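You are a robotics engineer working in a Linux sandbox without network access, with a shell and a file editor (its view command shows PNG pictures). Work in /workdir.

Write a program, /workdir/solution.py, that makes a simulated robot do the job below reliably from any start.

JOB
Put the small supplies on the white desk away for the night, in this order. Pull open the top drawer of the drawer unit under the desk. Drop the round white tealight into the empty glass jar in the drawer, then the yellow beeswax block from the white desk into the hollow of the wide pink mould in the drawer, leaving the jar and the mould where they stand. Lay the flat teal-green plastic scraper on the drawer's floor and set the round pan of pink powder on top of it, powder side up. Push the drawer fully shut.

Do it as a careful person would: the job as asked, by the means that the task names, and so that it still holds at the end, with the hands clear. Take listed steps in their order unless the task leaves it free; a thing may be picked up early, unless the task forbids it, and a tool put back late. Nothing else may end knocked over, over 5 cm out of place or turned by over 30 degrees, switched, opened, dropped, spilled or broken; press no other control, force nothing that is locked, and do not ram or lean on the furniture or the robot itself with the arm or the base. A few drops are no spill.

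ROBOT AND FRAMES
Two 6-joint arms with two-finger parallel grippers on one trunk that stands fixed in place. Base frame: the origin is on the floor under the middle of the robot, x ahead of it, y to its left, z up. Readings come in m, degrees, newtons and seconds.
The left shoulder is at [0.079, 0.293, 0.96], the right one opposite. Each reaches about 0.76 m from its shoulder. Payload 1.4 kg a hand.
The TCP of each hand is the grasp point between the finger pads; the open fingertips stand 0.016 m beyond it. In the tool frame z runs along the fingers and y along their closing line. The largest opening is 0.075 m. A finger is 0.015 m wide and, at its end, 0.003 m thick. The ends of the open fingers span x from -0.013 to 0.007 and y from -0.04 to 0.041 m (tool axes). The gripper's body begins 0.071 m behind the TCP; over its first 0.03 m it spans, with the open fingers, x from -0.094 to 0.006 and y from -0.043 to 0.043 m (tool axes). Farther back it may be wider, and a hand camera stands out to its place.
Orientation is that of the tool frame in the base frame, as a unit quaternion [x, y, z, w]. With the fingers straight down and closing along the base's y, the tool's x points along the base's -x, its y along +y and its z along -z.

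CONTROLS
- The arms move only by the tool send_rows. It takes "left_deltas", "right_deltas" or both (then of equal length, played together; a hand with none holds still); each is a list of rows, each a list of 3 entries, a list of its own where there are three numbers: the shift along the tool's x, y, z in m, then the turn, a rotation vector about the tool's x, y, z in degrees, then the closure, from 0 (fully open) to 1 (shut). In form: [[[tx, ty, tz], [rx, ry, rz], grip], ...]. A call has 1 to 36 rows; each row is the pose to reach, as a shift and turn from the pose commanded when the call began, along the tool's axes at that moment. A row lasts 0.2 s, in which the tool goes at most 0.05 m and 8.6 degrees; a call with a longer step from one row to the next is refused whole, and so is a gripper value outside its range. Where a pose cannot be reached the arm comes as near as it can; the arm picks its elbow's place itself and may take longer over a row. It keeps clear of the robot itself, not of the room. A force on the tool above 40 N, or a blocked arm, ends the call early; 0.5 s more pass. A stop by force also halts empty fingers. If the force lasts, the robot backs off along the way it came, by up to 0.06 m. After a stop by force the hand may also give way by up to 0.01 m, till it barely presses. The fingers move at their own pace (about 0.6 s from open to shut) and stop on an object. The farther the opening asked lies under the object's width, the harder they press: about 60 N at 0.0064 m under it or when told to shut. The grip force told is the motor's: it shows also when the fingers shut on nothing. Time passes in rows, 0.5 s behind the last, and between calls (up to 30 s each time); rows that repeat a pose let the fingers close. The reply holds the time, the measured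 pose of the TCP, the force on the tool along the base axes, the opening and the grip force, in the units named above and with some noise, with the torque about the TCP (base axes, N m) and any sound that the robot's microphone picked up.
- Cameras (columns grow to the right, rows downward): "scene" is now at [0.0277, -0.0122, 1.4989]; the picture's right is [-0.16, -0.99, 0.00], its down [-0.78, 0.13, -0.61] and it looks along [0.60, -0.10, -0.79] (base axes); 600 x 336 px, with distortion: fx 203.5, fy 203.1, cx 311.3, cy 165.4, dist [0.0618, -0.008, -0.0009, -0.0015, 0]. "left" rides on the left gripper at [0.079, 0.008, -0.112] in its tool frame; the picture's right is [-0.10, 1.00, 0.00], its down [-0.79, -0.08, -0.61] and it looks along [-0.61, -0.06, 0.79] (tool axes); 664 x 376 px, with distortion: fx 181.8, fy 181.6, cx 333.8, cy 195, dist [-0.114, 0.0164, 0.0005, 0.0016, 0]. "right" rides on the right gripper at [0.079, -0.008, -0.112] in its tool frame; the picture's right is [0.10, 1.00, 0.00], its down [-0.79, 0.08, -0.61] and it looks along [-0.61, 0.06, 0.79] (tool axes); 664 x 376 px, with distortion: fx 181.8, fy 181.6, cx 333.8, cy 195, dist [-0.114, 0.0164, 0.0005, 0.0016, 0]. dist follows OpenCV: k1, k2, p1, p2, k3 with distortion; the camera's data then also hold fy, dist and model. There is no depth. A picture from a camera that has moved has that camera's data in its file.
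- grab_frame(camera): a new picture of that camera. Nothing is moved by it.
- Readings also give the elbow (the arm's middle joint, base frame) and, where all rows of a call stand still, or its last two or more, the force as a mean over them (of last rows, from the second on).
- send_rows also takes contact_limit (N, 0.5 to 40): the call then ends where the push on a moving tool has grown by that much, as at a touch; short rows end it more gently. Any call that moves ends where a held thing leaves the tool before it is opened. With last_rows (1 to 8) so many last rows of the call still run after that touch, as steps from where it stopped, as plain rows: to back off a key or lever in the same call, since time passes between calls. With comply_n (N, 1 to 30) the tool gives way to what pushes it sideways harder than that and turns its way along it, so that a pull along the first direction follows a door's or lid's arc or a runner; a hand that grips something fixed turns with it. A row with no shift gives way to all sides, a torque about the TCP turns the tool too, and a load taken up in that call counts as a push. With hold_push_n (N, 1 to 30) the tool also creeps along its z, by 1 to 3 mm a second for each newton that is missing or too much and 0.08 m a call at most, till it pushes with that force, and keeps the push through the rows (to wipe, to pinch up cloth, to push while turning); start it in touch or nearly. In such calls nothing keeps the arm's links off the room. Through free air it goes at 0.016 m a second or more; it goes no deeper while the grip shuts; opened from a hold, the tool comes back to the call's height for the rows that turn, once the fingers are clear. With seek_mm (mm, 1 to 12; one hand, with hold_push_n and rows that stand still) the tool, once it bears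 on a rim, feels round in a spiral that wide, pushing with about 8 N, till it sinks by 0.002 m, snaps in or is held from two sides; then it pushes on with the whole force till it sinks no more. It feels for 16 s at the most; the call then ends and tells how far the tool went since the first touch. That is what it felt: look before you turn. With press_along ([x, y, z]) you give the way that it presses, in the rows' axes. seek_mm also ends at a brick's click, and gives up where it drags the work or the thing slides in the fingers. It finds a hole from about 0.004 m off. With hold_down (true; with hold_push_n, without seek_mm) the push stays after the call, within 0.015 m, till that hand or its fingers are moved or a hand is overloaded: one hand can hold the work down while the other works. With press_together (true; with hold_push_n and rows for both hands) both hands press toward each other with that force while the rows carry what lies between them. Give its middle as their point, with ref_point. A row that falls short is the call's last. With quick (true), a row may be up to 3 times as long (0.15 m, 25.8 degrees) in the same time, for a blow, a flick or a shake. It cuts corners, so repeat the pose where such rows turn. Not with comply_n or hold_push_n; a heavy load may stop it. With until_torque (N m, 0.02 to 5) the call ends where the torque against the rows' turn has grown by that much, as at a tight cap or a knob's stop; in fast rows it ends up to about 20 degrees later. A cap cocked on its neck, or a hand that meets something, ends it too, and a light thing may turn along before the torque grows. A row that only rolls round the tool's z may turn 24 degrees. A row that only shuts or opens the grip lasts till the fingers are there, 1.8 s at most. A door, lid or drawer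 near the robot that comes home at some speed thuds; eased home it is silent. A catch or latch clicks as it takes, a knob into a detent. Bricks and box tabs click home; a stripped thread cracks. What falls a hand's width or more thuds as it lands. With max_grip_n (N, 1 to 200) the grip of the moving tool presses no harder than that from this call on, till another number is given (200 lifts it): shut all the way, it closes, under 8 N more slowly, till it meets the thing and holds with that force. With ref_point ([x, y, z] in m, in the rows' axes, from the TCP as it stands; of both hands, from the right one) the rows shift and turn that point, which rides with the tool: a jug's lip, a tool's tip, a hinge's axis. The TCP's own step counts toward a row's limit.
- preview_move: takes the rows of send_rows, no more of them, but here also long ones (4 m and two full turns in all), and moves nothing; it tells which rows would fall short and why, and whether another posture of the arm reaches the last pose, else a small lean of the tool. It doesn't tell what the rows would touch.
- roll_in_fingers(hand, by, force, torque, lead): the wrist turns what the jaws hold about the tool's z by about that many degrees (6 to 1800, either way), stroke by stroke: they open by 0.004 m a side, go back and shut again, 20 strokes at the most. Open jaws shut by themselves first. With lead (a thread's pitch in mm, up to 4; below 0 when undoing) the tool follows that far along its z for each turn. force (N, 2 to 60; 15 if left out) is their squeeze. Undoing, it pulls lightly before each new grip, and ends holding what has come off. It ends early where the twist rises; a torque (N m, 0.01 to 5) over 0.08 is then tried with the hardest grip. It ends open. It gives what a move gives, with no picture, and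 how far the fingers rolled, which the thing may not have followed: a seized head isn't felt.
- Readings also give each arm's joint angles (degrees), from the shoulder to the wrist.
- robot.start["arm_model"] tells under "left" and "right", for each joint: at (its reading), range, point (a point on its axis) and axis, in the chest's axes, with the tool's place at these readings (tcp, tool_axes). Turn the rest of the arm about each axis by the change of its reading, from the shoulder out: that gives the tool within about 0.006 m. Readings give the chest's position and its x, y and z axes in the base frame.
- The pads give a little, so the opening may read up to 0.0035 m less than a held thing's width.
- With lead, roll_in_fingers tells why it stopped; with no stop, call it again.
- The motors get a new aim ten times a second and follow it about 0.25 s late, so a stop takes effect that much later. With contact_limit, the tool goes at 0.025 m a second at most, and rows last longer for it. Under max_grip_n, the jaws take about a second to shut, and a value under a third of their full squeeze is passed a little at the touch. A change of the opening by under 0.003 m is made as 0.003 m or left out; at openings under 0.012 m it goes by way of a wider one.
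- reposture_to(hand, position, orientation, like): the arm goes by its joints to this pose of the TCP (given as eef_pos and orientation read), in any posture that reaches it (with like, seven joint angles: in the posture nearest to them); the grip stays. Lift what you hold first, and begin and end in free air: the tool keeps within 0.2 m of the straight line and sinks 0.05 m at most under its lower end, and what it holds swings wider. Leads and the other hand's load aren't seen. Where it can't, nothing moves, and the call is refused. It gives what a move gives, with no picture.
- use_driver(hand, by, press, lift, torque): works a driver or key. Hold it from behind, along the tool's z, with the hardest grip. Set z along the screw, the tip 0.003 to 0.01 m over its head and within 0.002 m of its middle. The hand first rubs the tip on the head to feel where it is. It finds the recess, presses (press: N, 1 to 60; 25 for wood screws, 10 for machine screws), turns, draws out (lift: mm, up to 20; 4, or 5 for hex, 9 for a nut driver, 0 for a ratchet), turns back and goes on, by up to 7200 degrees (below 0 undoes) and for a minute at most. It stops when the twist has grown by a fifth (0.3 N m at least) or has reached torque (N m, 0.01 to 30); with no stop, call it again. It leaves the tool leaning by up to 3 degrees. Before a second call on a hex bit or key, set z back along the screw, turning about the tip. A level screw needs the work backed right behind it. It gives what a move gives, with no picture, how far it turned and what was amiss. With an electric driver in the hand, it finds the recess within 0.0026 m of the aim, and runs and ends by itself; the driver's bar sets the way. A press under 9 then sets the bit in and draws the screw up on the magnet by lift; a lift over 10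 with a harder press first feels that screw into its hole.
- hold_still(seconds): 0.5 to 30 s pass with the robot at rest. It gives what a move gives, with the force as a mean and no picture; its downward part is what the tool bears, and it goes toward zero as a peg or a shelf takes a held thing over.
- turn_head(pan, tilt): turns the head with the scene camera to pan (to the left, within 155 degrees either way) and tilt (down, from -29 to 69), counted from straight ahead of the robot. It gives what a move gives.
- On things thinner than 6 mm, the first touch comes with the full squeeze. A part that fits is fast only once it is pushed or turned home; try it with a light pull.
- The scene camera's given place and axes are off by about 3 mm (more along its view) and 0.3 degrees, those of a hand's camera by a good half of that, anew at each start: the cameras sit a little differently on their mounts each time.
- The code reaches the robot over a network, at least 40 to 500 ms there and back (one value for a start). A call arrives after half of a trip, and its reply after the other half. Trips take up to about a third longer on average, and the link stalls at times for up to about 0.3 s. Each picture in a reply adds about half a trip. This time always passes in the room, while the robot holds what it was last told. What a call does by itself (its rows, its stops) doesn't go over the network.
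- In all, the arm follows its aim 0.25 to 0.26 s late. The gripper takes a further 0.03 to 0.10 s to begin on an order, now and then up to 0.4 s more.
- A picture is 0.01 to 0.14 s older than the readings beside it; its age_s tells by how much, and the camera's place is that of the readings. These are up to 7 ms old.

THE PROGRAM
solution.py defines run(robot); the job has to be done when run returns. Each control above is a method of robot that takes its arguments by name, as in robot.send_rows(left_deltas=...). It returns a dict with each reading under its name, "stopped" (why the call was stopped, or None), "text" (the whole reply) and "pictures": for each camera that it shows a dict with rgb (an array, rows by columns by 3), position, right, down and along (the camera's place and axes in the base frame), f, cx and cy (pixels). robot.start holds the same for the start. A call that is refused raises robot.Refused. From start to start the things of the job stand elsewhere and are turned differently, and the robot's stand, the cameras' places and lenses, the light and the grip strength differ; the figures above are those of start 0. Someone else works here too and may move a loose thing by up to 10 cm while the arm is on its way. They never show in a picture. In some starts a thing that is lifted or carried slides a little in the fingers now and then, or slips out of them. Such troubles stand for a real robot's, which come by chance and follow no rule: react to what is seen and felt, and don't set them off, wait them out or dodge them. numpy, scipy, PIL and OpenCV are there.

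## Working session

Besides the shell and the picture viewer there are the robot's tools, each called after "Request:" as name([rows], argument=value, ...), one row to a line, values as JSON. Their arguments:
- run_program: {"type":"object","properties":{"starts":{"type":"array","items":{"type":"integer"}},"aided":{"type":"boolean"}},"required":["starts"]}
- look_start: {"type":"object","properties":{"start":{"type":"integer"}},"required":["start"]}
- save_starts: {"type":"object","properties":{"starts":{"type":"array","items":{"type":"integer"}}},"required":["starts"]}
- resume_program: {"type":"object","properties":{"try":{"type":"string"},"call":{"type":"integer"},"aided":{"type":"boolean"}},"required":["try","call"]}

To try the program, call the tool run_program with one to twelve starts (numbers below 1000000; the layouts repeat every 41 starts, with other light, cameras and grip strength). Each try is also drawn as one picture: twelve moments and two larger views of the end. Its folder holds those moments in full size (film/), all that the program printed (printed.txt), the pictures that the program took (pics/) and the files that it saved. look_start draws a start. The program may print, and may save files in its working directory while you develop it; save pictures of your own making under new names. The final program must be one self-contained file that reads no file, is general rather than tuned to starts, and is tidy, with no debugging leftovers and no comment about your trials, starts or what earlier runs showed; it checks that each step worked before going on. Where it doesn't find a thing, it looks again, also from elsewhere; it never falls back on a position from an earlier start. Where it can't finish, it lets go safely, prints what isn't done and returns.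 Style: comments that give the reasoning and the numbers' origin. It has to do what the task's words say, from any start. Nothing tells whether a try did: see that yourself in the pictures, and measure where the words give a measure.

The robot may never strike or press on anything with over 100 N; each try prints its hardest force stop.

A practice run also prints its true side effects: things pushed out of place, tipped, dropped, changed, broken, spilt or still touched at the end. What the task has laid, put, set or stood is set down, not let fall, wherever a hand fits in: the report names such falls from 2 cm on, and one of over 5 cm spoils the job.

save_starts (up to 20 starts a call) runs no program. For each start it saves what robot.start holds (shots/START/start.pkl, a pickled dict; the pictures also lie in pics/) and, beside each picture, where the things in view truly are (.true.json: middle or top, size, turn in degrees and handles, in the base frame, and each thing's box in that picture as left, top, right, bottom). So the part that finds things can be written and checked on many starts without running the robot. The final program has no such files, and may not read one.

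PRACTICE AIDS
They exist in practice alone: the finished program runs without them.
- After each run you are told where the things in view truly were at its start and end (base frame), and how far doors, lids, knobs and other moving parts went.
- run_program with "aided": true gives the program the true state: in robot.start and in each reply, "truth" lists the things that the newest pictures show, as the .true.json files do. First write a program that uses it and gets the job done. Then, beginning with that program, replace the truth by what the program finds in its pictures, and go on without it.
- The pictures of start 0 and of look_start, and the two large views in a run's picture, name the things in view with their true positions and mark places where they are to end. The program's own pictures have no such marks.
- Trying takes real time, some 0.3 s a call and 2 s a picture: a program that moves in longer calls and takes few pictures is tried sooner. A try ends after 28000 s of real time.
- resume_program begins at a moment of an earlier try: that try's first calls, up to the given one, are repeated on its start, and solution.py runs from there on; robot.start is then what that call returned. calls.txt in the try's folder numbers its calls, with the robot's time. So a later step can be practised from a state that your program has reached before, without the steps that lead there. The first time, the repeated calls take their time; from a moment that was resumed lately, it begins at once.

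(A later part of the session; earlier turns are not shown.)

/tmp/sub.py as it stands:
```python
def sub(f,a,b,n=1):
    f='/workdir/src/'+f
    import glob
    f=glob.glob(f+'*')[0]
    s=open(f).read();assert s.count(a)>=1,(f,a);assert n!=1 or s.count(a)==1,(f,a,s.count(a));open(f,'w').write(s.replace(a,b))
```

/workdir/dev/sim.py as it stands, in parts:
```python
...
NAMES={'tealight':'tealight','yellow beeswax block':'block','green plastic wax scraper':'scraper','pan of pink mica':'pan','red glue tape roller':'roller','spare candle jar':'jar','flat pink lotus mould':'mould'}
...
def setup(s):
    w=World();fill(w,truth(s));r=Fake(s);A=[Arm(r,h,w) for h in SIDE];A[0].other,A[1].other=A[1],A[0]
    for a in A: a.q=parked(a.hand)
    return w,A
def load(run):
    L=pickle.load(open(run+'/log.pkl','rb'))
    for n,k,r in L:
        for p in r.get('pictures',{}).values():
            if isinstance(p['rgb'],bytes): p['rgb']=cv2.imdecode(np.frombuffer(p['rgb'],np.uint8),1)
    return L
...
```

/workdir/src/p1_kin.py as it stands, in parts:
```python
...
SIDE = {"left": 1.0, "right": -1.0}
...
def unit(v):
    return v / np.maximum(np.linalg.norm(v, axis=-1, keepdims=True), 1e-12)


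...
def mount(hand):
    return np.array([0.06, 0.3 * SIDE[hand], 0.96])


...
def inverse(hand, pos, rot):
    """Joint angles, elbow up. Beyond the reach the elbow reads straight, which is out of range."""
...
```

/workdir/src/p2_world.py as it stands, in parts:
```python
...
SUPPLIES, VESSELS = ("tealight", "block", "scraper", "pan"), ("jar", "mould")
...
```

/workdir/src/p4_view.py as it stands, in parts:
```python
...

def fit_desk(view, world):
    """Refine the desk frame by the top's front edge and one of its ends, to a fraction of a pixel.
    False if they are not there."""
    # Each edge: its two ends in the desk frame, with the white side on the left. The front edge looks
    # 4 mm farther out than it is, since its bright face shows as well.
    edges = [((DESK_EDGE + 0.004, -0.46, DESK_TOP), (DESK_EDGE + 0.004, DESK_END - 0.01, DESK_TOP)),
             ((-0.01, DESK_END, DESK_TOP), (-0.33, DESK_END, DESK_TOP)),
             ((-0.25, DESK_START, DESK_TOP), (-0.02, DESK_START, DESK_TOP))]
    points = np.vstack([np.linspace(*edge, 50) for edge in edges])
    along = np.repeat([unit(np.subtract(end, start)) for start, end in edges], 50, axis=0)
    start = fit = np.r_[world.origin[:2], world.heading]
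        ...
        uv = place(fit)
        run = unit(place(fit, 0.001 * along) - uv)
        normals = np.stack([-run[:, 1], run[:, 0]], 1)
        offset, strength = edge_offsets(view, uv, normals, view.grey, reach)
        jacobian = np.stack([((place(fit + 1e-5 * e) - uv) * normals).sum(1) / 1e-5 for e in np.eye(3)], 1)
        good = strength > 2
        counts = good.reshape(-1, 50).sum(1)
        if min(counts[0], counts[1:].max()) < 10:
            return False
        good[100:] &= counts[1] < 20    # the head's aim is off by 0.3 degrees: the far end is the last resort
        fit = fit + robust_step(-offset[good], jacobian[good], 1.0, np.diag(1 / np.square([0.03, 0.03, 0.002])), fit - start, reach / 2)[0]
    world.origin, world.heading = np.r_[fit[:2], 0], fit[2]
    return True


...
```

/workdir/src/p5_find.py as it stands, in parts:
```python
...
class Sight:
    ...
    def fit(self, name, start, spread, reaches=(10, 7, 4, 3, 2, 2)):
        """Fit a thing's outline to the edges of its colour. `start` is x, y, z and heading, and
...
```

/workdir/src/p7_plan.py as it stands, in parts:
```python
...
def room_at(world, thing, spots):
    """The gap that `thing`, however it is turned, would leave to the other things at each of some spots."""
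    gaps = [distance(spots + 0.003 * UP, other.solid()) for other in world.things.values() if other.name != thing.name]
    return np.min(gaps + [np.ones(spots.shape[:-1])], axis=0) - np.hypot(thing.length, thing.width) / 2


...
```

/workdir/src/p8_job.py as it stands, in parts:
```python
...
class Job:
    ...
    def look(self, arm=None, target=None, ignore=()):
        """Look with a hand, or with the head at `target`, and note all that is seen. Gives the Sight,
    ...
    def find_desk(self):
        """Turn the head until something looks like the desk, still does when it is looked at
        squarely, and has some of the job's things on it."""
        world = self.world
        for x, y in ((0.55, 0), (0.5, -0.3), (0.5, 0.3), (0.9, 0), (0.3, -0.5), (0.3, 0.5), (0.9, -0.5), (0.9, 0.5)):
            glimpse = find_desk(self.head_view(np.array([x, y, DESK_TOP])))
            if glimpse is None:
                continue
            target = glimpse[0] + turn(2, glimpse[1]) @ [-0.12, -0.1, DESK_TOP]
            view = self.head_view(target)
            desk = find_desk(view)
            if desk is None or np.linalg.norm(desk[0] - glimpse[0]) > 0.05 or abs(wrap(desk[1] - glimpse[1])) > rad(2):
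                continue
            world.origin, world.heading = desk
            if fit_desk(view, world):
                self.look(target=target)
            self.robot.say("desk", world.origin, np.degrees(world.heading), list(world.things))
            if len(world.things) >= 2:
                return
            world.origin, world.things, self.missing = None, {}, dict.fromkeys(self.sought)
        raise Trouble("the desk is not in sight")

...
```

```bash
cd /workdir && cat > /tmp/e3.py <<'E'
exec(open('/tmp/sub.py').read())
sub('p4','''    """Refine the desk frame by the top's front edge and one of its ends, to a fraction of a pixel.
    False if they are not there."""''','''    """Refine the desk frame by the top's front edge and one of its ends, to a fraction of a pixel,
    if enough of them is in sight."""''')
sub('p4','''            return False
        good[100:]''','''            return
        good[100:]''')
sub('p4','''    world.origin, world.heading = np.r_[fit[:2], 0], fit[2]
    return True
''','''    world.origin, world.heading = np.r_[fit[:2], 0], fit[2]
''')
sub('p8','''            if fit_desk(view, world):
                self.look(target=target)
''','''            fit_desk(view, world)
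            self.look(target=target)
''')
E
python3 /tmp/e3.py; grep -n "box_mean\|kernel_mean" src/p*.py; grep -v '^  #' runs/021_start21/trace.txt | cut -c1-200 | head -120
```

```text
src/p4_view.py:167:def box_mean(image, rows, cols, least=0.25):
src/p4_view.py:173:    return kernel_mean(image, kernel, least)
src/p4_view.py:176:def kernel_mean(image, kernel, least):
L10 head tea[0,0] scr[0,0] pan[0,0] rol  0.9s
desk [0.6443 0.0308 0.    ] -134.76352741062152 ['tealight', 'scraper', 'pan', 'roller']
slide left [0.6176 0.0584 0.569 ] [ 0.8349 -0.2461 -0.4924] 0.20805555555555555
held 0.0117 [ 0.0021  0.0021 -0.0015] [0.0009 0.0031 0.0009]
opening 0.18451809453038928 0.18451809453038928 0 0.012
drift 0.0017328703773083793
slide right [ 0.5155 -0.0987  0.5693] [ 0.5284  0.7793 -0.3368] 0.535
held 0.0113 [0.0053 0.0053 0.    ] [-0.0007  0.0006 -0.0009]
opening 0.535 0.5319925966177635 2 0.011
drift 0.0032052166424261707
L50 head jar[1,1] mou[1,-1] tea[-1,2] scr[-2,1] pan[-1,2] rol peg  0.9s
L54 r jar[1,1] mou[1,-1] rol peg sh[ 1 -3  0] 0.3s
L58 r rol peg sh[ 1 -3  0] 1.2s
move tealight right [55. 55. 30. 15.] [ 0.6145 -0.0805  0.603 ] True
L63 r tea[0,2] rol peg sh[-5 -5 -2] 0.3s
L66 r tea[0,2] blo[1,0] rol peg sh[-4 -2 -2] 0.4s
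grip 0.0368 0.038 [-0.     -0.0008 -0.0005]
L75 r jar[1,1] rol peg sh[-1 -4  2] 0.3s
L78 r jar[0,1] rol peg sh[ 4 -2 -2] 0.3s
L81 r jar[0,0] rol peg sh[ 4 -1 -3] 0.3s
release 0.0368 [-0.0007 -0.0006 -0.0005]
L89 r jar[-1,0] rol peg sh[ 6 -1 -4] 0.9s
in jar 0.9001424
drag block right [ 0.7295 -0.0164  0.7792] [ 0.7117  0.5611 -0.4226] [-0.085   0.1472  0.    ]
L93 r blo[2,0] rol peg sh[ 2 -4 -2] 0.2s
L96 r blo[2,0] rol peg sh[ 2 -5 -2] 0.2s
borne [-0.0012 -0.001  -0.0009]
L109 r blo[6,-3] rol peg sh[ 2 -5 -2] 0.2s
drag block right [ 0.7341 -0.0191  0.7782] [ 0.7412  0.5776 -0.342 ] [-0.085   0.1472  0.    ]
L113 r blo[6,-3] rol peg sh[ 5 -5 -1] 0.2s
L116 r blo[5,-3] rol peg sh[ 6 -5 -1] 0.2s
borne [-0.0019 -0.0016 -0.0003]
L128 r blo[10,-3] rol peg sh[ 6 -5 -2] 0.2s
drag block right [ 0.737  -0.0173  0.7782] [ 0.7408  0.5782 -0.342 ] [-0.085   0.1472  0.    ]
L132 r blo[9,-3] rol peg sh[ 9 -5  0] 0.2s
L135 r blo[9,-3] rol peg sh[10 -5 -1] 0.2s
borne [-0.0019 -0.0021 -0.0017]
L151 r blo[13,-3] rol peg sh[10 -5 -2] 0.2s
drag block right [ 0.7385 -0.0132  0.7782] [ 0.7383  0.5813 -0.342 ] [-0.085   0.1472  0.    ]
L155 r blo[13,-3] rol peg sh[12 -5  0] 0.2s
L159 r blo[13,-2] rol peg sh[15 -8 -2] 0.2s
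borne [-0.0026 -0.0012 -0.0009]
L178 r blo[20,-6] rol peg sh[15 -8 -3] 0.2s
drag block right [ 0.7412 -0.0084  0.7776] [ 0.8639  0.3698 -0.342 ] [-0.0996  0.0836  0.    ]
L182 r blo[20,-6] rol peg sh[18 -9 -1] 0.2s
L185 r blo[20,-6] rol peg sh[ 16 -11  -2] 0.2s
borne [-0.0022 -0.0012 -0.0013]
L205 r rol peg sh[ 16 -11  -2] 0.2s
L209 r blo[26,-8] pan[20,-2] rol peg sh[ 16 -11   1] 0.8s
drag block right [ 0.7471 -0.0094  0.7776] [ 0.8655  0.366  -0.342 ] [-0.1302  0.1093  0.    ]
L213 r blo[24,-8] rol peg sh[22 -9 -2] 0.2s
L216 r blo[21,-7] rol peg sh[ 22 -12  -2] 0.2s
borne [-0.0035 -0.0013 -0.0005]
L235 r rol peg sh[ 22 -12  -2] 0.2s
L240 l jar[-1,0] mou[1,-1] blo[18,-8] scr[23,7] pan[20,-2] rol peg sh[3 0 5] 0.3s
drag block right [ 0.741  -0.0131  0.7782] [ 0.739   0.5804 -0.342 ] [-0.085   0.1472  0.    ]
L245 r blo[17,-7] rol peg sh[ 17 -12   0] 0.2s
L248 r blo[17,-7] rol peg sh[ 14 -14  -1] 0.2s
borne [-0.0016 -0.0026  0.0002]
L259 r rol peg sh[ 14 -14  -1] 0.3s
L265 l jar[-1,0] mou[1,-1] scr[23,7] pan[20,-2] rol peg sh[4 0 3] 0.3s
L268 head jar[4,-3] mou[1,-3] blo[3,0] scr[0,0] pan[0,0] rol peg  0.2s
drag block right [ 0.724  -0.0017  0.7776] [ 0.7251  0.5977 -0.342 ] [-0.085   0.1472  0.    ]
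L272 r blo[3,0] rol peg sh[ 3 -5 -1] 0.3s
L275 r blo[3,-1] rol peg sh[ 2  0 -2] 0.3s
L278 r blo[3,-1] rol peg sh[ 2 -1 -2] 0.3s
borne [-0.0018 -0.002  -0.0003]
!! 288 stopped in row 7 (right hand): the force on the tool passed its limit at 40 N (the readings are from after the stop); the commanded pose is now the measured one ['stopped in row 7 (right hand):
L292 r blo[5,1] rol peg sh[ 2 -1 -3] 0.3s
drag block right [ 0.7267 -0.0009  0.7776] [ 0.7254  0.5973 -0.342 ] [-0.085   0.1472  0.    ]
L296 r blo[5,1] rol peg sh[ 4 -2 -1] 0.3s
L300 r blo[5,1] rol peg sh[ 3 -3 -2] 0.3s
borne [-0.0006 -0.0021 -0.001 ]
L316 r blo[9,-3] rol peg sh[ 3 -3 -3] 0.3s
drag block right [ 0.7308 -0.0048  0.7782] [ 0.7297  0.5921 -0.342 ] [-0.085   0.1472  0.    ]
L320 r blo[9,-3] rol peg sh[ 6 -6 -1] 0.3s
L323 r blo[9,-3] rol peg sh[10 -6 -2] 0.3s
borne [-0.001  -0.0021 -0.0016]
L338 r blo[10,-6] rol peg sh[10 -6 -3] 0.3s
move block left [ 50.      50.     317.5526 330.    ] [0.5441 0.0249 0.569 ] True
L344 l blo[9,-5] rol peg sh[ 4 -5 -1] 0.7s
L347 l blo[4,-2] pan[3,-1] rol peg sh[-1 -5  0] 0.6s
grip 0.0294 0.03 [-0.0015  0.0004 -0.0003]
L360 l rol peg sh[-1 -5  0] 0.2s
L363 l mou[2,-4] rol peg sh[-5  2  3] 0.4s
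L366 l mou[2,-5] rol peg sh[-5  4  3] 0.7s
release 0.0294 [ 0.0007  0.0008 -0.    ]
L379 l mou[2,-5] rol peg sh[-5  4  3] 0.3s
in mould 1028 1854
drag scraper left [0.7541 0.2622 0.7691] [ 0.7539 -0.503  -0.4226] [-0.1915  0.1607  0.    ]
L384 l scr[1,1] pan[2,0] rol peg sh[-8 -6  1] 0.2s
L388 l scr[2,1] pan[2,0] rol peg sh[-13  -6   2] 0.2s
drag scraper left [0.7462 0.2524 0.7701] [ 0.8491  0.1702 -0.5   ] [-0.1915  0.1607  0.    ]
L392 l scr[1,0] pan[2,0] rol peg sh[-8  2  0] 0.2s
L395 l scr[2,-1] pan[2,0] rol peg sh[-7  3  0] 0.2s
borne [-0.0088  0.0062 -0.0018]
L421 l rol peg sh[-7  3  0] 0.2s
L425 l jar[4,-3] scr[4,0] pan[2,0] rol peg sh[-2  2  4] 0.3s
drag scraper left [0.6819 0.3216 0.7729] [ 0.7067  0.0245 -0.7071] [-0.2349  0.0855  0.    ]
L429 l scr[3,-1] pan[3,1] rol peg sh[-1  1 -1] 0.2s
L432 l scr[3,-1] pan[3,1] rol peg sh[-1  2  0] 0.2s
borne [-0.001   0.0049  0.0004]
L452 l jar[4,-3] rol peg sh[-1  2  6] 0.3s
L456 l scr[7,2] rol peg sh[-1  2  8] 0.3s
drag scraper left [0.6452 0.34   0.7734] [ 0.6413  0.0439 -0.766 ] [-0.25  0.    0.  ]
L460 l scr[5,1] pan[5,2] rol peg sh[ 3  3 -1] 0.2s
L463 l scr[5,1] pan[5,2] rol peg sh[ 4  3 -1] 0.2s
borne [-0.0032  0.0039 -0.0001]
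L478 l jar[4,-3] rol peg sh[3 2 3] 0.2s
L482 l scr[6,2] pan[5,2] rol peg sh[4 1 1] 0.3s
drag scraper left [0.5864 0.3416 0.7741] [ 0.4984  0.0394 -0.866 ] [-0.17  0.    0.  ]
L486 l jar[4,-3] scr[6,1] pan[5,2] rol peg sh[ 5  3 -1] 0.5s
L489 l scr[5,1] pan[6,3] rol peg sh[ 6  3 -1] 0.3s
borne [-0.0026  0.0038 -0.0011]
L506 l jar[4,-3] mou[2,-5] rol peg sh[3 0 3] 0.2s
L510 l scr[5,1] pan[6,3] rol peg sh[5 0 0] 0.2s
move scraper left [ 25.      25.     293.8694 315.    ] [ 0.4114 -0.0763  0.537 ] True
L514 l scr[5,2] rol peg sh[ 7 -2 -3] 0.5s
L517 l scr[5,2] rol peg sh[ 7 -3 -2] 0.4s
borne [-0.0018  0.0049 -0.0019]
```

```bash
cd /workdir && awk '/^L96 /,/^L109 /' runs/021_start21/trace.txt | cut -c1-150; awk '/^L395 /,/^L425 /' runs/021_start21/trace.txt | cut -c1-150;  awk '/^L463 /,/^L482 /' runs/021_start21/trace.txt | cut -c1-150; cat > /tmp/w8.py <<'E'
exec(open('/workdir/dev/sim.py').read())
L=load('runs/'+sys.argv[1]);prev={}
for i,(n,k,r) in enumerate(L):
    for t in r.get('truth') or []:
        nm=NAMES.get(t['name'])
        if nm in sys.argv[2:] and t['centre'][0]<1 and abs(t['centre'][1])<.6:
            p=np.r_[t['centre'],t['yaw']]
            if nm not in prev or np.abs(p-prev[nm])[:3].max()>.001: print(i,nm,p);prev[nm]=p
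E
python3 /tmp/w8.py 021_start21 block scraper
```

```text
L96 r blo[2,0] rol peg sh[ 2 -5 -2] 0.2s
  #97 184.4 r n=4 [0.7249, -0.0082, 0.7968] F[-12.8, -6.0, 2.4] w=0.0 g=17.2  
  #98 185.5 r n=2 [0.7255, -0.0108, 0.7967] F[2.0, 0.6, -0.5] w=0.0 g=17.7  
  #99 186.8 r n=3 [0.7247, -0.0088, 0.7939] F[1.5, 0.0, 1.3] w=0.0 g=17.3  
  #100 187.9 r n=2 [0.7252, -0.0123, 0.7927] F[-3.7, -1.2, 1.4] w=0.0 g=17.5  
  #101 189.1 r n=2 [0.7243, -0.0102, 0.7924] F[-10.7, -4.5, 2.3] w=0.0 g=17.0  
  #102 190.2 r n=2 [0.7237, -0.0114, 0.7893] F[-1.5, -1.4, 2.4] w=0.0 g=17.5  
  #103 191.3 r n=2 [0.723, -0.0113, 0.7858] F[-10.6, -4.1, 3.7] w=0.0 g=17.3  
  #104 192.4 r n=2 [0.7233, -0.0115, 0.7859] F[0.5, 0.0, 0.6] w=0.0 g=17.6  
  #105 193.3 r n=1 [0.7232, -0.0116, 0.7863] F[0.6, 0.6, 1.0] w=0.0 g=17.0  
borne [-0.0012 -0.001  -0.0009]
  #106 197.7 r n=18 [0.6507, 0.1082, 0.7701] F[-10.9, -11.1, 6.2] w=0.0 g=16.8  
  #107 200.0 r n=8 [0.6485, 0.1083, 0.8164] F[-1.6, 0.7, -1.0] w=0.0 g=17.4  
  #108 hold_still {'seconds': 0.5} 
  #109 grab_frame {'camera': 'right'} 
L109 r blo[6,-3] rol peg sh[ 2 -5 -2] 0.2s
L395 l scr[2,-1] pan[2,0] rol peg sh[-7  3  0] 0.2s
  #396 650.7 l n=4 [0.7639, 0.25, 0.7558] F[-3.8, 0.7, 2.5] w=0.0 g=11.5  
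  #397 651.8 l n=2 [0.7606, 0.247, 0.7525] F[-0.2, 0.4, 1.2] w=0.0 g=11.2  
  #398 652.9 l n=2 [0.7627, 0.2471, 0.7532] F[-1.1, 1.3, 0.0] w=0.0 g=11.0  
  #399 654.1 l n=2 [0.7635, 0.2464, 0.7543] F[0.8, 0.4, -0.6] w=0.0 g=10.9  
  #400 655.2 l n=2 [0.7653, 0.2461, 0.7554] F[2.8, -0.3, -0.4] w=0.0 g=10.6  
  #401 656.3 l n=2 [0.7657, 0.244, 0.7559] F[8.6, -0.4, -1.7] w=0.0 g=10.7  
  #402 657.4 l n=2 [0.7641, 0.2509, 0.7508] F[9.9, -1.2, -2.5] w=0.0 g=11.1  
  #403 658.5 l n=2 [0.7569, 0.2495, 0.733] F[15.2, -1.5, -4.9] w=0.0 g=11.3  
  #404 661.3 l n=10 [0.7755, 0.2471, 0.7835] F[-14.4, 1.8, 3.9] w=0.0 g=11.1  
  #405 662.4 l n=2 [0.7654, 0.2476, 0.7678] F[-7.7, 1.2, 0.2] w=0.0 g=10.7  
  #406 663.5 l n=2 [0.7647, 0.2463, 0.769] F[-4.2, -0.5, 0.6] w=0.0 g=11.1  
  #407 664.6 l n=2 [0.7635, 0.246, 0.7675] F[-3.8, 0.6, 1.0] w=0.0 g=11.5  
  #408 665.8 l n=2 [0.7618, 0.2462, 0.7664] F[-0.7, -0.2, 1.4] w=0.0 g=10.9  
  #409 666.9 l n=2 [0.7615, 0.2452, 0.7658] F[-1.2, 0.8, 0.1] w=0.0 g=11.2  
  #410 668.0 l n=2 [0.7606, 0.2456, 0.765] F[-3.8, 0.1, 2.1] w=0.0 g=10.9  
  #411 669.1 l n=2 [0.7607, 0.2455, 0.7651] F[0.4, 0.2, 1.1] w=0.0 g=10.8  
  #412 670.3 l n=2 [0.761, 0.2496, 0.7642] F[-3.8, -0.6, 1.1] w=0.0 g=11.4  
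  #413 671.4 l n=2 [0.7596, 0.2511, 0.7608] F[-2.6, -0.2, 0.8] w=0.0 g=11.1  
  #414 672.5 l n=2 [0.755, 0.2511, 0.7529] F[-6.4, 0.8, 3.1] w=0.0 g=10.7  
  #415 673.6 l n=2 [0.7519, 0.2519, 0.7467] F[-0.6, 0.1, 1.2] w=0.0 g=11.1  
  #416 674.8 l n=2 [0.7516, 0.2517, 0.7459] F[-2.4, -0.9, 2.3] w=0.0 g=10.8  
  #417 675.7 l n=1 [0.7522, 0.2518, 0.7455] F[-11.4, 0.7, 4.7] w=0.0 g=11.3  
borne [-0.0088  0.0062 -0.0018]
  #418 682.4 l n=30 [0.567, 0.4009, 0.7382] F[4.3, -0.1, -1.5] w=0.0 g=10.9  
  #419 684.5 l n=7 [0.5691, 0.4062, 0.788] F[3.1, -0.6, -2.8] w=0.0 g=10.9  
  #420 hold_still {'seconds': 0.5} 
  #421 grab_frame {'camera': 'left'} 
L421 l rol peg sh[-7  3  0] 0.2s
  #422 688.0 l n=3 [0.5669, 0.4059, 0.787] F[1.6, 0.4, -1.1] w=0.075 g=0.1  
  #423 691.8 l n=15 [0.5392, 0.3983, 0.9021] F[-9.7, -2.0, -2.8] w=0.075 g=0.1  
  #424 hold_still {'seconds': 0.5} 
  #425 grab_frame {'camera': 'left'} 
L425 l jar[4,-3] scr[4,0] pan[2,0] rol peg sh[-2  2  4] 0.3s
L463 l scr[5,1] pan[5,2] rol peg sh[ 4  3 -1] 0.2s
  #464 761.5 l n=6 [0.6439, 0.338, 0.7715] F[2.3, 1.0, 1.8] w=0.0 g=11.0  
  #465 762.6 l n=2 [0.6413, 0.3326, 0.7682] F[1.0, 0.6, 0.7] w=0.0 g=11.5  
  #466 763.9 l n=3 [0.6417, 0.3348, 0.7649] F[-5.5, -1.1, 2.5] w=0.0 g=11.3  
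  #467 765.0 l n=2 [0.6432, 0.3345, 0.7668] F[-2.5, -1.2, 1.3] w=0.0 g=11.6  
  #468 766.1 l n=2 [0.6432, 0.3342, 0.7659] F[-7.2, 0.5, 1.3] w=0.0 g=11.8  
  #469 767.3 l n=2 [0.6413, 0.3339, 0.7642] F[1.6, 0.5, 0.1] w=0.0 g=11.4  
  #470 768.4 l n=2 [0.6415, 0.3331, 0.7641] F[-0.2, 0.7, 1.0] w=0.0 g=11.3  
  #471 769.5 l n=2 [0.6406, 0.3365, 0.7636] F[-0.3, -1.4, 0.8] w=0.0 g=11.4  
  #472 770.6 l n=2 [0.6379, 0.3363, 0.7595] F[-4.6, -0.7, 2.0] w=0.0 g=10.7  
  #473 771.8 l n=2 [0.6378, 0.3365, 0.759] F[-2.9, -0.8, 3.0] w=0.0 g=11.5  
  #474 772.7 l n=1 [0.638, 0.3366, 0.7594] F[-1.4, -0.9, 1.6] w=0.0 g=10.6  
borne [-0.0032  0.0039 -0.0001]
  #475 779.8 l n=32 [0.3777, 0.3347, 0.7519] F[3.8, -0.7, -2.2] w=0.0 g=11.0  
  #476 782.0 l n=7 [0.3804, 0.3377, 0.8006] F[0.3, -0.6, -2.7] w=0.0 g=11.5  
  #477 hold_still {'seconds': 0.5} 
  #478 grab_frame {'camera': 'left'} 
L478 l jar[4,-3] rol peg sh[3 2 3] 0.2s
  #479 785.5 l n=3 [0.3801, 0.3376, 0.8015] F[-0.9, -0.8, -2.4] w=0.075 g=0.0  
  #480 790.1 l n=19 [0.3978, 0.3709, 0.8528] F[-4.7, -2.9, -0.3] w=0.075 g=0.0  
  #481 hold_still {'seconds': 0.5} 
  #482 grab_frame {'camera': 'left'} 
L482 l scr[6,2] pan[5,2] rol peg sh[4 1 1] 0.3s
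0 block [  0.74   -0.007   0.758 137.   ]
0 scraper [  0.766   0.254   0.753 -63.   ]
125 block [  0.739  -0.005   0.758 137.   ]
148 block [  0.737  -0.001   0.758 137.   ]
175 block [  0.735   0.004   0.758 137.   ]
256 block [  0.733   0.008   0.758 137.   ]
335 block [  0.66    0.142   0.758 137.   ]
356 block [  0.661   0.143   0.758 137.   ]
357 block [  0.66    0.145   0.799 137.   ]
358 block [  0.555   0.011   0.663 150.   ]
361 block [  0.553   0.018   0.63  149.   ]
362 block [  0.554   0.018   0.63  149.   ]
364 block [  0.536   0.025   0.635 150.   ]
367 block [  0.541   0.025   0.6   149.   ]
368 block [  0.544   0.024   0.583 149.   ]
369 block [  0.547   0.021   0.586 149.   ]
370 block [  0.548   0.021   0.587 149.   ]
371 block [  0.546   0.022   0.585 149.   ]
372 block [  0.548   0.026   0.576 149.   ]
373 block [  0.548   0.025   0.577 149.   ]
374 block [  0.547   0.025   0.577 149.   ]
375 block [  0.547   0.025   0.56  149.   ]
418 scraper [  0.689   0.322   0.753 -66.   ]
447 scraper [  0.69    0.322   0.753 -66.   ]
449 scraper [  0.648   0.339   0.753 -66.   ]
475 scraper [  0.588   0.34    0.753 -66.   ]
503 scraper [  0.527   0.341   0.753 -66.   ]
530 scraper [  0.53    0.341   0.754 -66.   ]
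531 scraper [  0.527   0.339   0.804 -66.   ]
532 scraper [  0.431  -0.083   0.624 -46.   ]
535 scraper [  0.411  -0.068   0.567 -46.   ]
536 scraper [  0.411  -0.066   0.549 -45.   ]
537 scraper [  0.413  -0.073   0.552 -46.   ]
538 scraper [  0.411  -0.072   0.551 -46.   ]
539 scraper [  0.408  -0.07    0.549 -46.   ]
540 scraper [  0.408  -0.068   0.545 -46.   ]
541 scraper [  0.412  -0.073   0.548 -46.   ]
542 scraper [  0.411  -0.073   0.548 -46.   ]
543 scraper [  0.407  -0.069   0.544 -46.   ]
544 scraper [  0.409  -0.07    0.545 -46.   ]
545 scraper [  0.407  -0.068   0.544 -46.   ]
546 scraper [  0.407  -0.065   0.541 -46.   ]
627 block [  0.753   0.231   0.56  149.   ]
627 scraper [  0.613   0.141   0.541 -46.   ]
645 block [  0.908   0.385   0.56  149.   ]
645 scraper [  0.767   0.296   0.541 -46.   ]
646 block [  0.914   0.391   0.56  149.   ]
646 scraper [  0.773   0.302   0.541 -46.   ]
647 block [  0.923   0.401   0.56  149.   ]
647 scraper [  0.783   0.311   0.541 -46.   ]
648 block [  0.925   0.403   0.56  149.   ]
648 scraper [  0.785   0.313   0.541 -46.   ]
650 block [  0.926   0.403   0.56  149.   ]
650 scraper [  0.785   0.314   0.541 -46.   ]
```

```bash
cd /workdir; cat src/p1*.py
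```

```text
from contextlib import suppress

import cv2
import numpy as np
from scipy.ndimage import gaussian_filter, gaussian_filter1d, map_coordinates
from scipy.spatial.transform import Rotation

UP = np.array([0.0, 0.0, 1.0])
rad = np.radians


class Trouble(Exception):
    """A step that cannot be finished; the text says why."""


class NoWay(Trouble):
    """An arm cannot get to where it was to go."""


class Slipped(Exception):
    """What a hand carried is no longer in it."""


# ---------------------------------------------------------------- kinematics
# Link lengths are those of robot.start["arm_model"], brought to its zero posture. Joints are
# signed so that both arms share one model: azimuth, shoulder, elbow, wrist pitch, yaw and roll.
SIDE = {"left": 1.0, "right": -1.0}
UPPER, FORE, FORE_RISE, WRIST = 0.264, 0.245, 0.06, 0.074
WRIST_TO_TCP = np.array([0.044, 0.0, 0.1663])          # tool axes
LINK_TO_TOOL = np.array([[0, 0, 1.0], [0, 1, 0], [-1, 0, 0]])
# The joints' ranges less 3 degrees; the elbow stays 8 degrees short of straight (13.8).
Q_LOW = rad([-140, -60, 22, -85, -80, -115])
Q_HIGH = rad([140, 115, 168, 85, 80, 115])


def turn(axis, angle):
    """Rotation matrices about x (0), y (1) or z (2), for any array of angles."""
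    c, s = np.cos(angle), np.sin(angle)
    i, j = (axis + 1) % 3, (axis + 2) % 3
    m = np.zeros(np.shape(angle) + (3, 3))
    m[..., axis, axis] = 1
    m[..., i, i] = m[..., j, j] = c
    m[..., j, i], m[..., i, j] = s, -s
    return m


def unit(v):
    return v / np.maximum(np.linalg.norm(v, axis=-1, keepdims=True), 1e-12)


def wrap(angle, period=2 * np.pi):
    return (angle + period / 2) % period - period / 2


def apply(rot, v):
    return (rot @ np.asarray(v, float)[..., None])[..., 0]


def combos(*axes):
    """All combinations of the given values, as flat arrays."""
    return [g.ravel() for g in np.meshgrid(*axes, indexing="ij")]


def mount(hand):
    return np.array([0.06, 0.3 * SIDE[hand], 0.96])


def tool_axes(azimuth, pitch, yaw, roll):
    return turn(2, azimuth) @ turn(1, pitch) @ turn(2, yaw) @ turn(0, roll) @ LINK_TO_TOOL


def tool_angles(q):
    """The four angles that make up the tool's orientation."""
    return np.stack([q[..., 0], q[..., 1:4].sum(-1) - np.pi / 2, q[..., 4], q[..., 5]], -1)


def forward(hand, q):
    """TCP, tool axes and points along the links (shoulder, elbow, the forearm's root, wrist
    pitch joint, wrist centre, wrist yaw motor)."""
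    base = turn(2, q[..., 0])
    upper = base @ turn(1, q[..., 1])
    fore = upper @ turn(1, q[..., 2] - np.pi / 2)
    link = fore @ turn(1, q[..., 3])
    shoulder = mount(hand) + 0.02 * base[..., 0]
    elbow = shoulder + UPPER * upper[..., 2]
    root = elbow + FORE_RISE * fore[..., 2]
    pitch = root + FORE * fore[..., 0]
    wrist = pitch + WRIST * link[..., 0]
    rot = link @ turn(2, q[..., 4]) @ turn(0, q[..., 5]) @ LINK_TO_TOOL
    points = np.stack([shoulder, elbow, root, pitch, wrist, wrist + 0.052 * link[..., 2]], -2)
    return wrist + rot @ WRIST_TO_TCP, rot, points


def inverse(hand, pos, rot):
    """Joint angles, elbow up. Beyond the reach the elbow reads straight, which is out of range."""
    wrist = pos - rot @ WRIST_TO_TCP - mount(hand)
    azimuth = np.arctan2(wrist[..., 1], wrist[..., 0])
    m = turn(2, -azimuth) @ rot @ LINK_TO_TOOL.T
    pitch, roll = np.arctan2(-m[..., 2, 0], m[..., 0, 0]), np.arctan2(-m[..., 1, 2], m[..., 1, 1])
    yaw = np.arcsin(np.clip(m[..., 1, 0], -1, 1))
    r = np.hypot(wrist[..., 0], wrist[..., 1]) - 0.02 - WRIST * np.cos(pitch)
    z = wrist[..., 2] + WRIST * np.sin(pitch)
    fore = np.hypot(FORE, FORE_RISE)
    bend = np.arccos(np.clip((r * r + z * z - UPPER ** 2 - fore ** 2) / (2 * UPPER * fore), -1, 1))
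    shoulder = np.arctan2(r, z) - np.arctan2(fore * np.sin(bend), UPPER + fore * np.cos(bend))
    elbow = bend + np.arctan2(FORE_RISE, FORE)
    return np.stack([azimuth, shoulder, elbow, pitch - shoulder - elbow + np.pi / 2, yaw, roll], -1)


def slack(q):
    """How far the tightest joint is from its end; negative when out of range."""
    return np.minimum(q - Q_LOW, Q_HIGH - q).min(-1)


def wobble(q):
    """A cost for a stretched arm. The motors' aim scatters by half a millimetre, which a nearly
    straight elbow turns into degrees, and the joints' friction into a centimetre at the tool."""
    return np.where(q[..., 2] > rad(32), 0.2 / np.sin(np.clip(q[..., 2] - rad(13.8), 0.1, np.pi / 2)), np.inf)


def pointing(yaw, tilt):
    """Tool axes with a level closing line. The camera is on the side opposite to the heading
    `yaw`; a positive tilt swings the fingers toward that heading and lowers the camera."""
    return turn(2, yaw) @ turn(1, -np.asarray(tilt)) @ np.diag([-1.0, 1.0, -1.0])


def heading_of(rot):
    return np.arctan2(-rot[0, 1], rot[1, 1])


def tilt_of(rot):
    return np.arctan2(-rot[2, 0], -rot[2, 2])
```

```bash
cd /workdir && cat > /tmp/w9.py <<'E'
exec(open('/workdir/dev/sim.py').read())
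import re,os
for f in sorted(glob.glob('runs/%s*/trace.txt'%sys.argv[1])):
    run=os.path.dirname(f);tr=open(f).read()
    if not re.search('^drag',tr,re.M): continue
    L=pickle.load(open(run+'/log.pkl','rb'));lines=tr.split('\n');cur=None;last=0
    def at(i,nm,back):
        for j in (range(i,-1,-1) if back else range(i,len(L))):
            for t in L[j][2].get('truth') or []:
                if NAMES.get(t['name'])==nm and t['centre'][0]<1 and abs(t['centre'][1])<.7: return np.r_[t['centre'][:2],t['yaw']]
    for k,l in enumerate(lines):
        if l.startswith('  #'): last=int(l.split()[0][1:])
        if l.startswith('drag'): cur=l
        if l.startswith('move'): cur=None
        if l.startswith('borne') and cur:
            nm,h=cur.split()[1:3];sh=np.array(re.findall(r'\[([^\]]*)\]',cur)[-1].split(),float)
            r0,r1=L[last][2],L[last+1][2];R=Rotation.from_quat(r0[h+'_orientation']).as_matrix()
            j=last+1
            while j<len(L) and L[j][0]!='grab_frame': j+=1
            p0=at(last,nm,True)
            j2=j
            p1=at(j2,nm,False)
            q=inverse(h,np.array(r0[h+'_eef_pos']),R)
            print(run[5:],last,nm,h[0],'plan %.0f'%(1000*np.linalg.norm(sh)),'got %.0f'%(1000*np.linalg.norm((p1-p0)[:2])),'turn %.0f'%(p1[2]-p0[2]),'down in tool',-R[2].round(2),'elb %.0f'%np.degrees(q[2]),'dz %.0f'%(1000*(r1[h+'_eef_pos'][2]-r0[h+'_eef_pos'][2])),'pull in tool',(unit(sh)@R).round(1))
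            cur=None
E
python3 /tmp/w9.py 0[12]
```

```text
013_start0 155 scraper l plan 210 got 178 turn 5 down in tool [ 0.09 -0.52  0.85] elb 45 dz -0 pull in tool [-0.7 -0.6 -0.3]
013_start22 107 block r plan 50 got 38 turn 1 down in tool [ 0.04 -0.02  1.  ] elb 63 dz -0 pull in tool [-1.  -0.3  0. ]
013_start22 119 block r plan 50 got 41 turn -1 down in tool [ 0.04 -0.01  1.  ] elb 67 dz 1 pull in tool [ 0.9 -0.3 -0. ]
013_start22 131 block r plan 50 got 39 turn 1 down in tool [ 0.04 -0.01  1.  ] elb 70 dz -1 pull in tool [-1.   0.2  0. ]
013_start22 149 block r plan 50 got 42 turn 0 down in tool [ 0.03 -0.    1.  ] elb 64 dz 1 pull in tool [ 1.  0. -0.]
013_start22 164 block r plan 50 got 40 turn 0 down in tool [ 0.03 -0.    1.  ] elb 61 dz 1 pull in tool [-0.9 -0.4  0. ]
013_start22 178 block r plan 50 got 39 turn 0 down in tool [ 0.04 -0.01  1.  ] elb 72 dz -1 pull in tool [-0.9  0.5  0. ]
013_start22 228 block r plan 90 got 77 turn -1 down in tool [ 0.02 -0.11  0.99] elb 50 dz -0 pull in tool [-0.5 -0.8 -0.1]
013_start22 246 block r plan 50 got 42 turn 1 down in tool [-0.02  0.02  1.  ] elb 63 dz -0 pull in tool [ 0.8 -0.6  0. ]
013_start22 265 block r plan 50 got 41 turn 0 down in tool [0.03 0.01 1.  ] elb 64 dz 1 pull in tool [ 0.9 -0.4 -0. ]
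013_start22 281 block r plan 50 got 39 turn 0 down in tool [ 0.03 -0.01  1.  ] elb 72 dz -1 pull in tool [-0.9  0.4  0. ]
013_start22 293 block r plan 50 got 39 turn 0 down in tool [ 0.04 -0.01  1.  ] elb 62 dz 1 pull in tool [ 0.7 -0.7 -0. ]
013_start22 311 block r plan 50 got 43 turn 0 down in tool [-0.01  0.01  1.  ] elb 67 dz -1 pull in tool [ 0.9 -0.3  0. ]
013_start3 100 scraper r plan 250 got 39 turn -3 down in tool [0.71 0.63 0.3 ] elb 38 dz -7 pull in tool [-0.6  0.8 -0.2]
013_start3 124 scraper l plan 250 got 214 turn -2 down in tool [ 0.1  -0.84  0.54] elb 37 dz -5 pull in tool [ 0.2 -0.5 -0.8]
014_start2 131 scraper l plan 250 got 216 turn 5 down in tool [ 0.09 -0.74  0.67] elb 42 dz -2 pull in tool [-0.1 -0.7 -0.7]
014_start22 174 scraper r plan 210 got 89 turn -1 down in tool [-0.11 -0.66  0.75] elb 40 dz -9 pull in tool [-0.2 -0.7 -0.7]
014_start3 108 scraper l plan 250 got 153 turn -5 down in tool [0.16 0.72 0.67] elb 45 dz -15 pull in tool [-0.5  0.7 -0.6]
014_start4 109 scraper l plan 250 got 122 turn -1 down in tool [ 0.12 -0.66  0.74] elb 40 dz -10 pull in tool [ 0.2 -0.7 -0.7]
016_start11 100 scraper l plan 50 got 38 turn 0 down in tool [-0.05  0.05  1.  ] elb 140 dz 0 pull in tool [-1.   0.2 -0.1]
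016_start17 143 scraper l plan 250 got 185 turn 5 down in tool [-0.06  0.47  0.88] elb 48 dz -9 pull in tool [-0.2  0.9 -0.5]
016_start21 112 block r plan 170 got 153 turn 0 down in tool [-0.1   0.83  0.55] elb 45 dz -2 pull in tool [-1.  -0.2  0.1]
016_start22 155 scraper r plan 210 got 95 turn -2 down in tool [-0.1  -0.64  0.76] elb 40 dz -9 pull in tool [-0.2 -0.7 -0.6]
016_start3 100 scraper l plan 250 got 4 turn 0 down in tool [0.16 0.73 0.66] elb 45 dz -12 pull in tool [-0.5  0.6 -0.6]
016_start3 119 scraper l plan 250 got 131 turn -2 down in tool [0.15 0.73 0.67] elb 47 dz -15 pull in tool [-0.5  0.6 -0.6]
016_start3 134 scraper l plan 130 got 73 turn 3 down in tool [0.01 0.21 0.98] elb 40 dz -14 pull in tool [-0.2  1.  -0.2]
021_start0 93 block l plan 250 got 0 turn 0 down in tool [ 0.78 -0.    0.62] elb 59 dz -18 pull in tool [ 0.6 -0.1 -0.8]
021_start0 193 scraper l plan 210 got 123 turn 4 down in tool [0.72 0.01 0.69] elb 53 dz -8 pull in tool [ 0.7 -0.2 -0.7]
021_start21 105 block r plan 170 got 0 turn 0 down in tool [0.88 0.27 0.4 ] elb 41 dz -16 pull in tool [-0.3  0.9  0.1]
021_start21 124 block r plan 170 got 2 turn 0 down in tool [0.91 0.27 0.32] elb 50 dz -17 pull in tool [-0.3  0.9  0.1]
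021_start21 147 block r plan 170 got 4 turn 0 down in tool [0.91 0.28 0.32] elb 50 dz -16 pull in tool [-0.3  0.9  0.1]
021_start21 174 block r plan 170 got 5 turn 0 down in tool [0.9  0.28 0.32] elb 51 dz -16 pull in tool [-0.3  0.9  0.1]
021_start21 201 block r plan 130 got 0 turn 0 down in tool [ 0.96 -0.07  0.29] elb 49 dz -15 pull in tool [ 0.2  0.9 -0.4]
021_start21 231 block r plan 170 got 0 turn 0 down in tool [ 0.95 -0.07  0.31] elb 51 dz -16 pull in tool [ 0.2  0.9 -0.4]
021_start21 255 block r plan 170 got 4 turn 0 down in tool [0.91 0.28 0.32] elb 47 dz -16 pull in tool [-0.3  0.9  0.1]
021_start21 287 block r plan 170 got 0 turn 0 down in tool [ 0.94 -0.04  0.32] elb 46 dz -13 pull in tool [0.  1.  0.1]
021_start21 312 block r plan 170 got 0 turn 0 down in tool [ 0.94 -0.06  0.33] elb 42 dz -15 pull in tool [0.  1.  0.1]
021_start21 334 block r plan 170 got 153 turn 0 down in tool [0.91 0.27 0.33] elb 49 dz -1 pull in tool [-0.3  0.9  0.1]
021_start21 417 scraper l plan 250 got 103 turn -3 down in tool [0.44 0.66 0.61] elb 46 dz -7 pull in tool [-0.5  0.7 -0.5]
021_start21 448 scraper l plan 250 got 45 turn 0 down in tool [ 0.62 -0.01  0.78] elb 50 dz -7 pull in tool [ 0.7  0.4 -0.6]
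021_start21 474 scraper l plan 250 got 60 turn 0 down in tool [ 0.54 -0.02  0.84] elb 65 dz -7 pull in tool [ 0.8  0.  -0.5]
021_start21 502 scraper l plan 170 got 61 turn 0 down in tool [ 0.39 -0.01  0.92] elb 74 dz -7 pull in tool [ 0.9  0.  -0.4]
021_start4 137 scraper l plan 250 got 121 turn 2 down in tool [ 0.61 -0.49  0.61] elb 48 dz -10 pull in tool [ 0.5 -0.4 -0.8]
```

```bash
cd /workdir
cat build.sh; cat > /tmp/w10.py <<'E'
exec(open('/workdir/dev/sim.py').read())
for s in range(40):
    w,A=setup(s);o=[]
    for n in('block','scraper','pan','tealight'):
        if n in w.things:
            t=w.things[n];r=[np.linalg.norm((t.pos-mount(h))[:2]) for h in SIDE];o.append('%s %.2f/%.2f rm%.0f'%(n[:3],*r,100*room_at(w,t,t.pos)))
    if any(min(np.linalg.norm((t.pos-mount(h))[:2]) for h in SIDE)>.57 for n,t in w.things.items() if n in SUPPLIES): print(s,*o)
E
python3 /tmp/w10.py
```

```text
#!/bin/sh
# ./build.sh dev_a  -> development build;  ./build.sh  -> final program
cd /workdir
if [ -n "$1" ]; then cat src/p*.py src/dev_log.py src/$1.py > solution.py; else cat src/p*.py | grep -v '\.say(' > solution.py; fi
python3 -m py_compile solution.py
0 blo 0.67/0.83 rm3 scr 0.65/0.88 rm3 pan 0.50/0.78 rm8 tea 0.46/0.63 rm11
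1 blo 0.61/0.69 rm9 scr 0.60/0.81 rm6 pan 0.42/0.68 rm6 tea 0.50/0.80 rm6
2 blo 0.56/0.80 rm4 scr 0.72/0.95 rm10 pan 0.41/0.78 rm5 tea 0.49/0.80 rm4
3 blo 0.60/0.65 rm4 scr 0.71/0.75 rm4 pan 0.66/0.86 rm13 tea 0.52/0.63 rm4
4 blo 0.71/0.68 rm20 scr 0.70/0.88 rm20 pan 0.41/0.67 rm2 tea 0.46/0.64 rm2
6 blo 0.58/0.77 rm6 scr 0.61/0.88 rm6 pan 0.35/0.70 rm18 tea 0.56/0.65 rm9
7 blo 0.92/0.40 rm6 scr 0.99/0.51 rm4 pan 1.02/0.67 rm12 tea 0.94/0.51 rm3
10 blo 0.61/0.69 rm16 scr 0.61/0.85 rm5 pan 0.56/0.89 rm4 tea 0.45/0.71 rm10
12 blo 0.67/0.72 rm17 scr 0.59/0.89 rm4 pan 0.49/0.85 rm4 tea 0.50/0.72 rm12
14 blo 0.71/0.23 rm8 scr 0.93/0.50 rm9 pan 0.91/0.58 rm6 tea 0.80/0.48 rm6
15 blo 0.59/0.79 rm12 scr 0.48/0.85 rm0 pan 0.28/0.75 rm12 tea 0.29/0.60 rm13
17 blo 0.69/0.71 rm18 scr 0.64/0.89 rm11 pan 0.46/0.62 rm12 tea 0.47/0.78 rm12
18 blo 0.57/0.89 rm7 scr 0.52/0.99 rm10 pan 0.38/0.79 rm14 tea 0.60/0.99 rm7
19 blo 0.48/0.75 rm8 scr 0.64/0.79 rm6 pan 0.59/0.91 rm10 tea 0.52/0.68 rm6
20 blo 0.78/0.46 rm9 scr 0.96/0.54 rm5 pan 0.94/0.68 rm9 tea 0.91/0.56 rm5
21 blo 0.75/0.74 rm4 scr 0.71/0.90 rm4 pan 0.59/0.81 rm5 tea 0.66/0.69 rm4
22 blo 0.74/0.52 rm13 scr 0.79/0.70 rm4 pan 0.68/0.65 rm3 tea 0.72/0.75 rm6
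23 blo 0.59/0.87 rm12 scr 0.47/0.89 rm4 pan 0.28/0.71 rm10 tea 0.43/0.79 rm4
24 blo 0.63/1.01 rm11 scr 0.53/1.03 rm13 pan 0.37/0.83 rm8 tea 0.48/0.86 rm9
26 blo 0.88/0.53 rm2 scr 1.01/0.61 rm1 pan 0.94/0.56 rm0 tea 0.89/0.59 rm4
27 blo 0.60/0.75 rm10 scr 0.64/1.01 rm11 pan 0.47/0.84 rm8 tea 0.55/0.82 rm8
28 blo 0.74/0.38 rm6 scr 0.91/0.42 rm2 pan 0.92/0.67 rm22 tea 0.84/0.43 rm5
29 blo 0.55/0.90 rm7 scr 0.48/1.00 rm9 pan 0.33/0.88 rm9 tea 0.57/0.99 rm6
34 blo 0.62/0.78 rm10 scr 0.40/0.76 rm5 pan 0.19/0.56 rm9 tea 0.30/0.67 rm5
39 blo 0.60/0.67 rm4 scr 0.56/0.78 rm6 pan 0.47/0.79 rm5 tea 0.52/0.62 rm3
```

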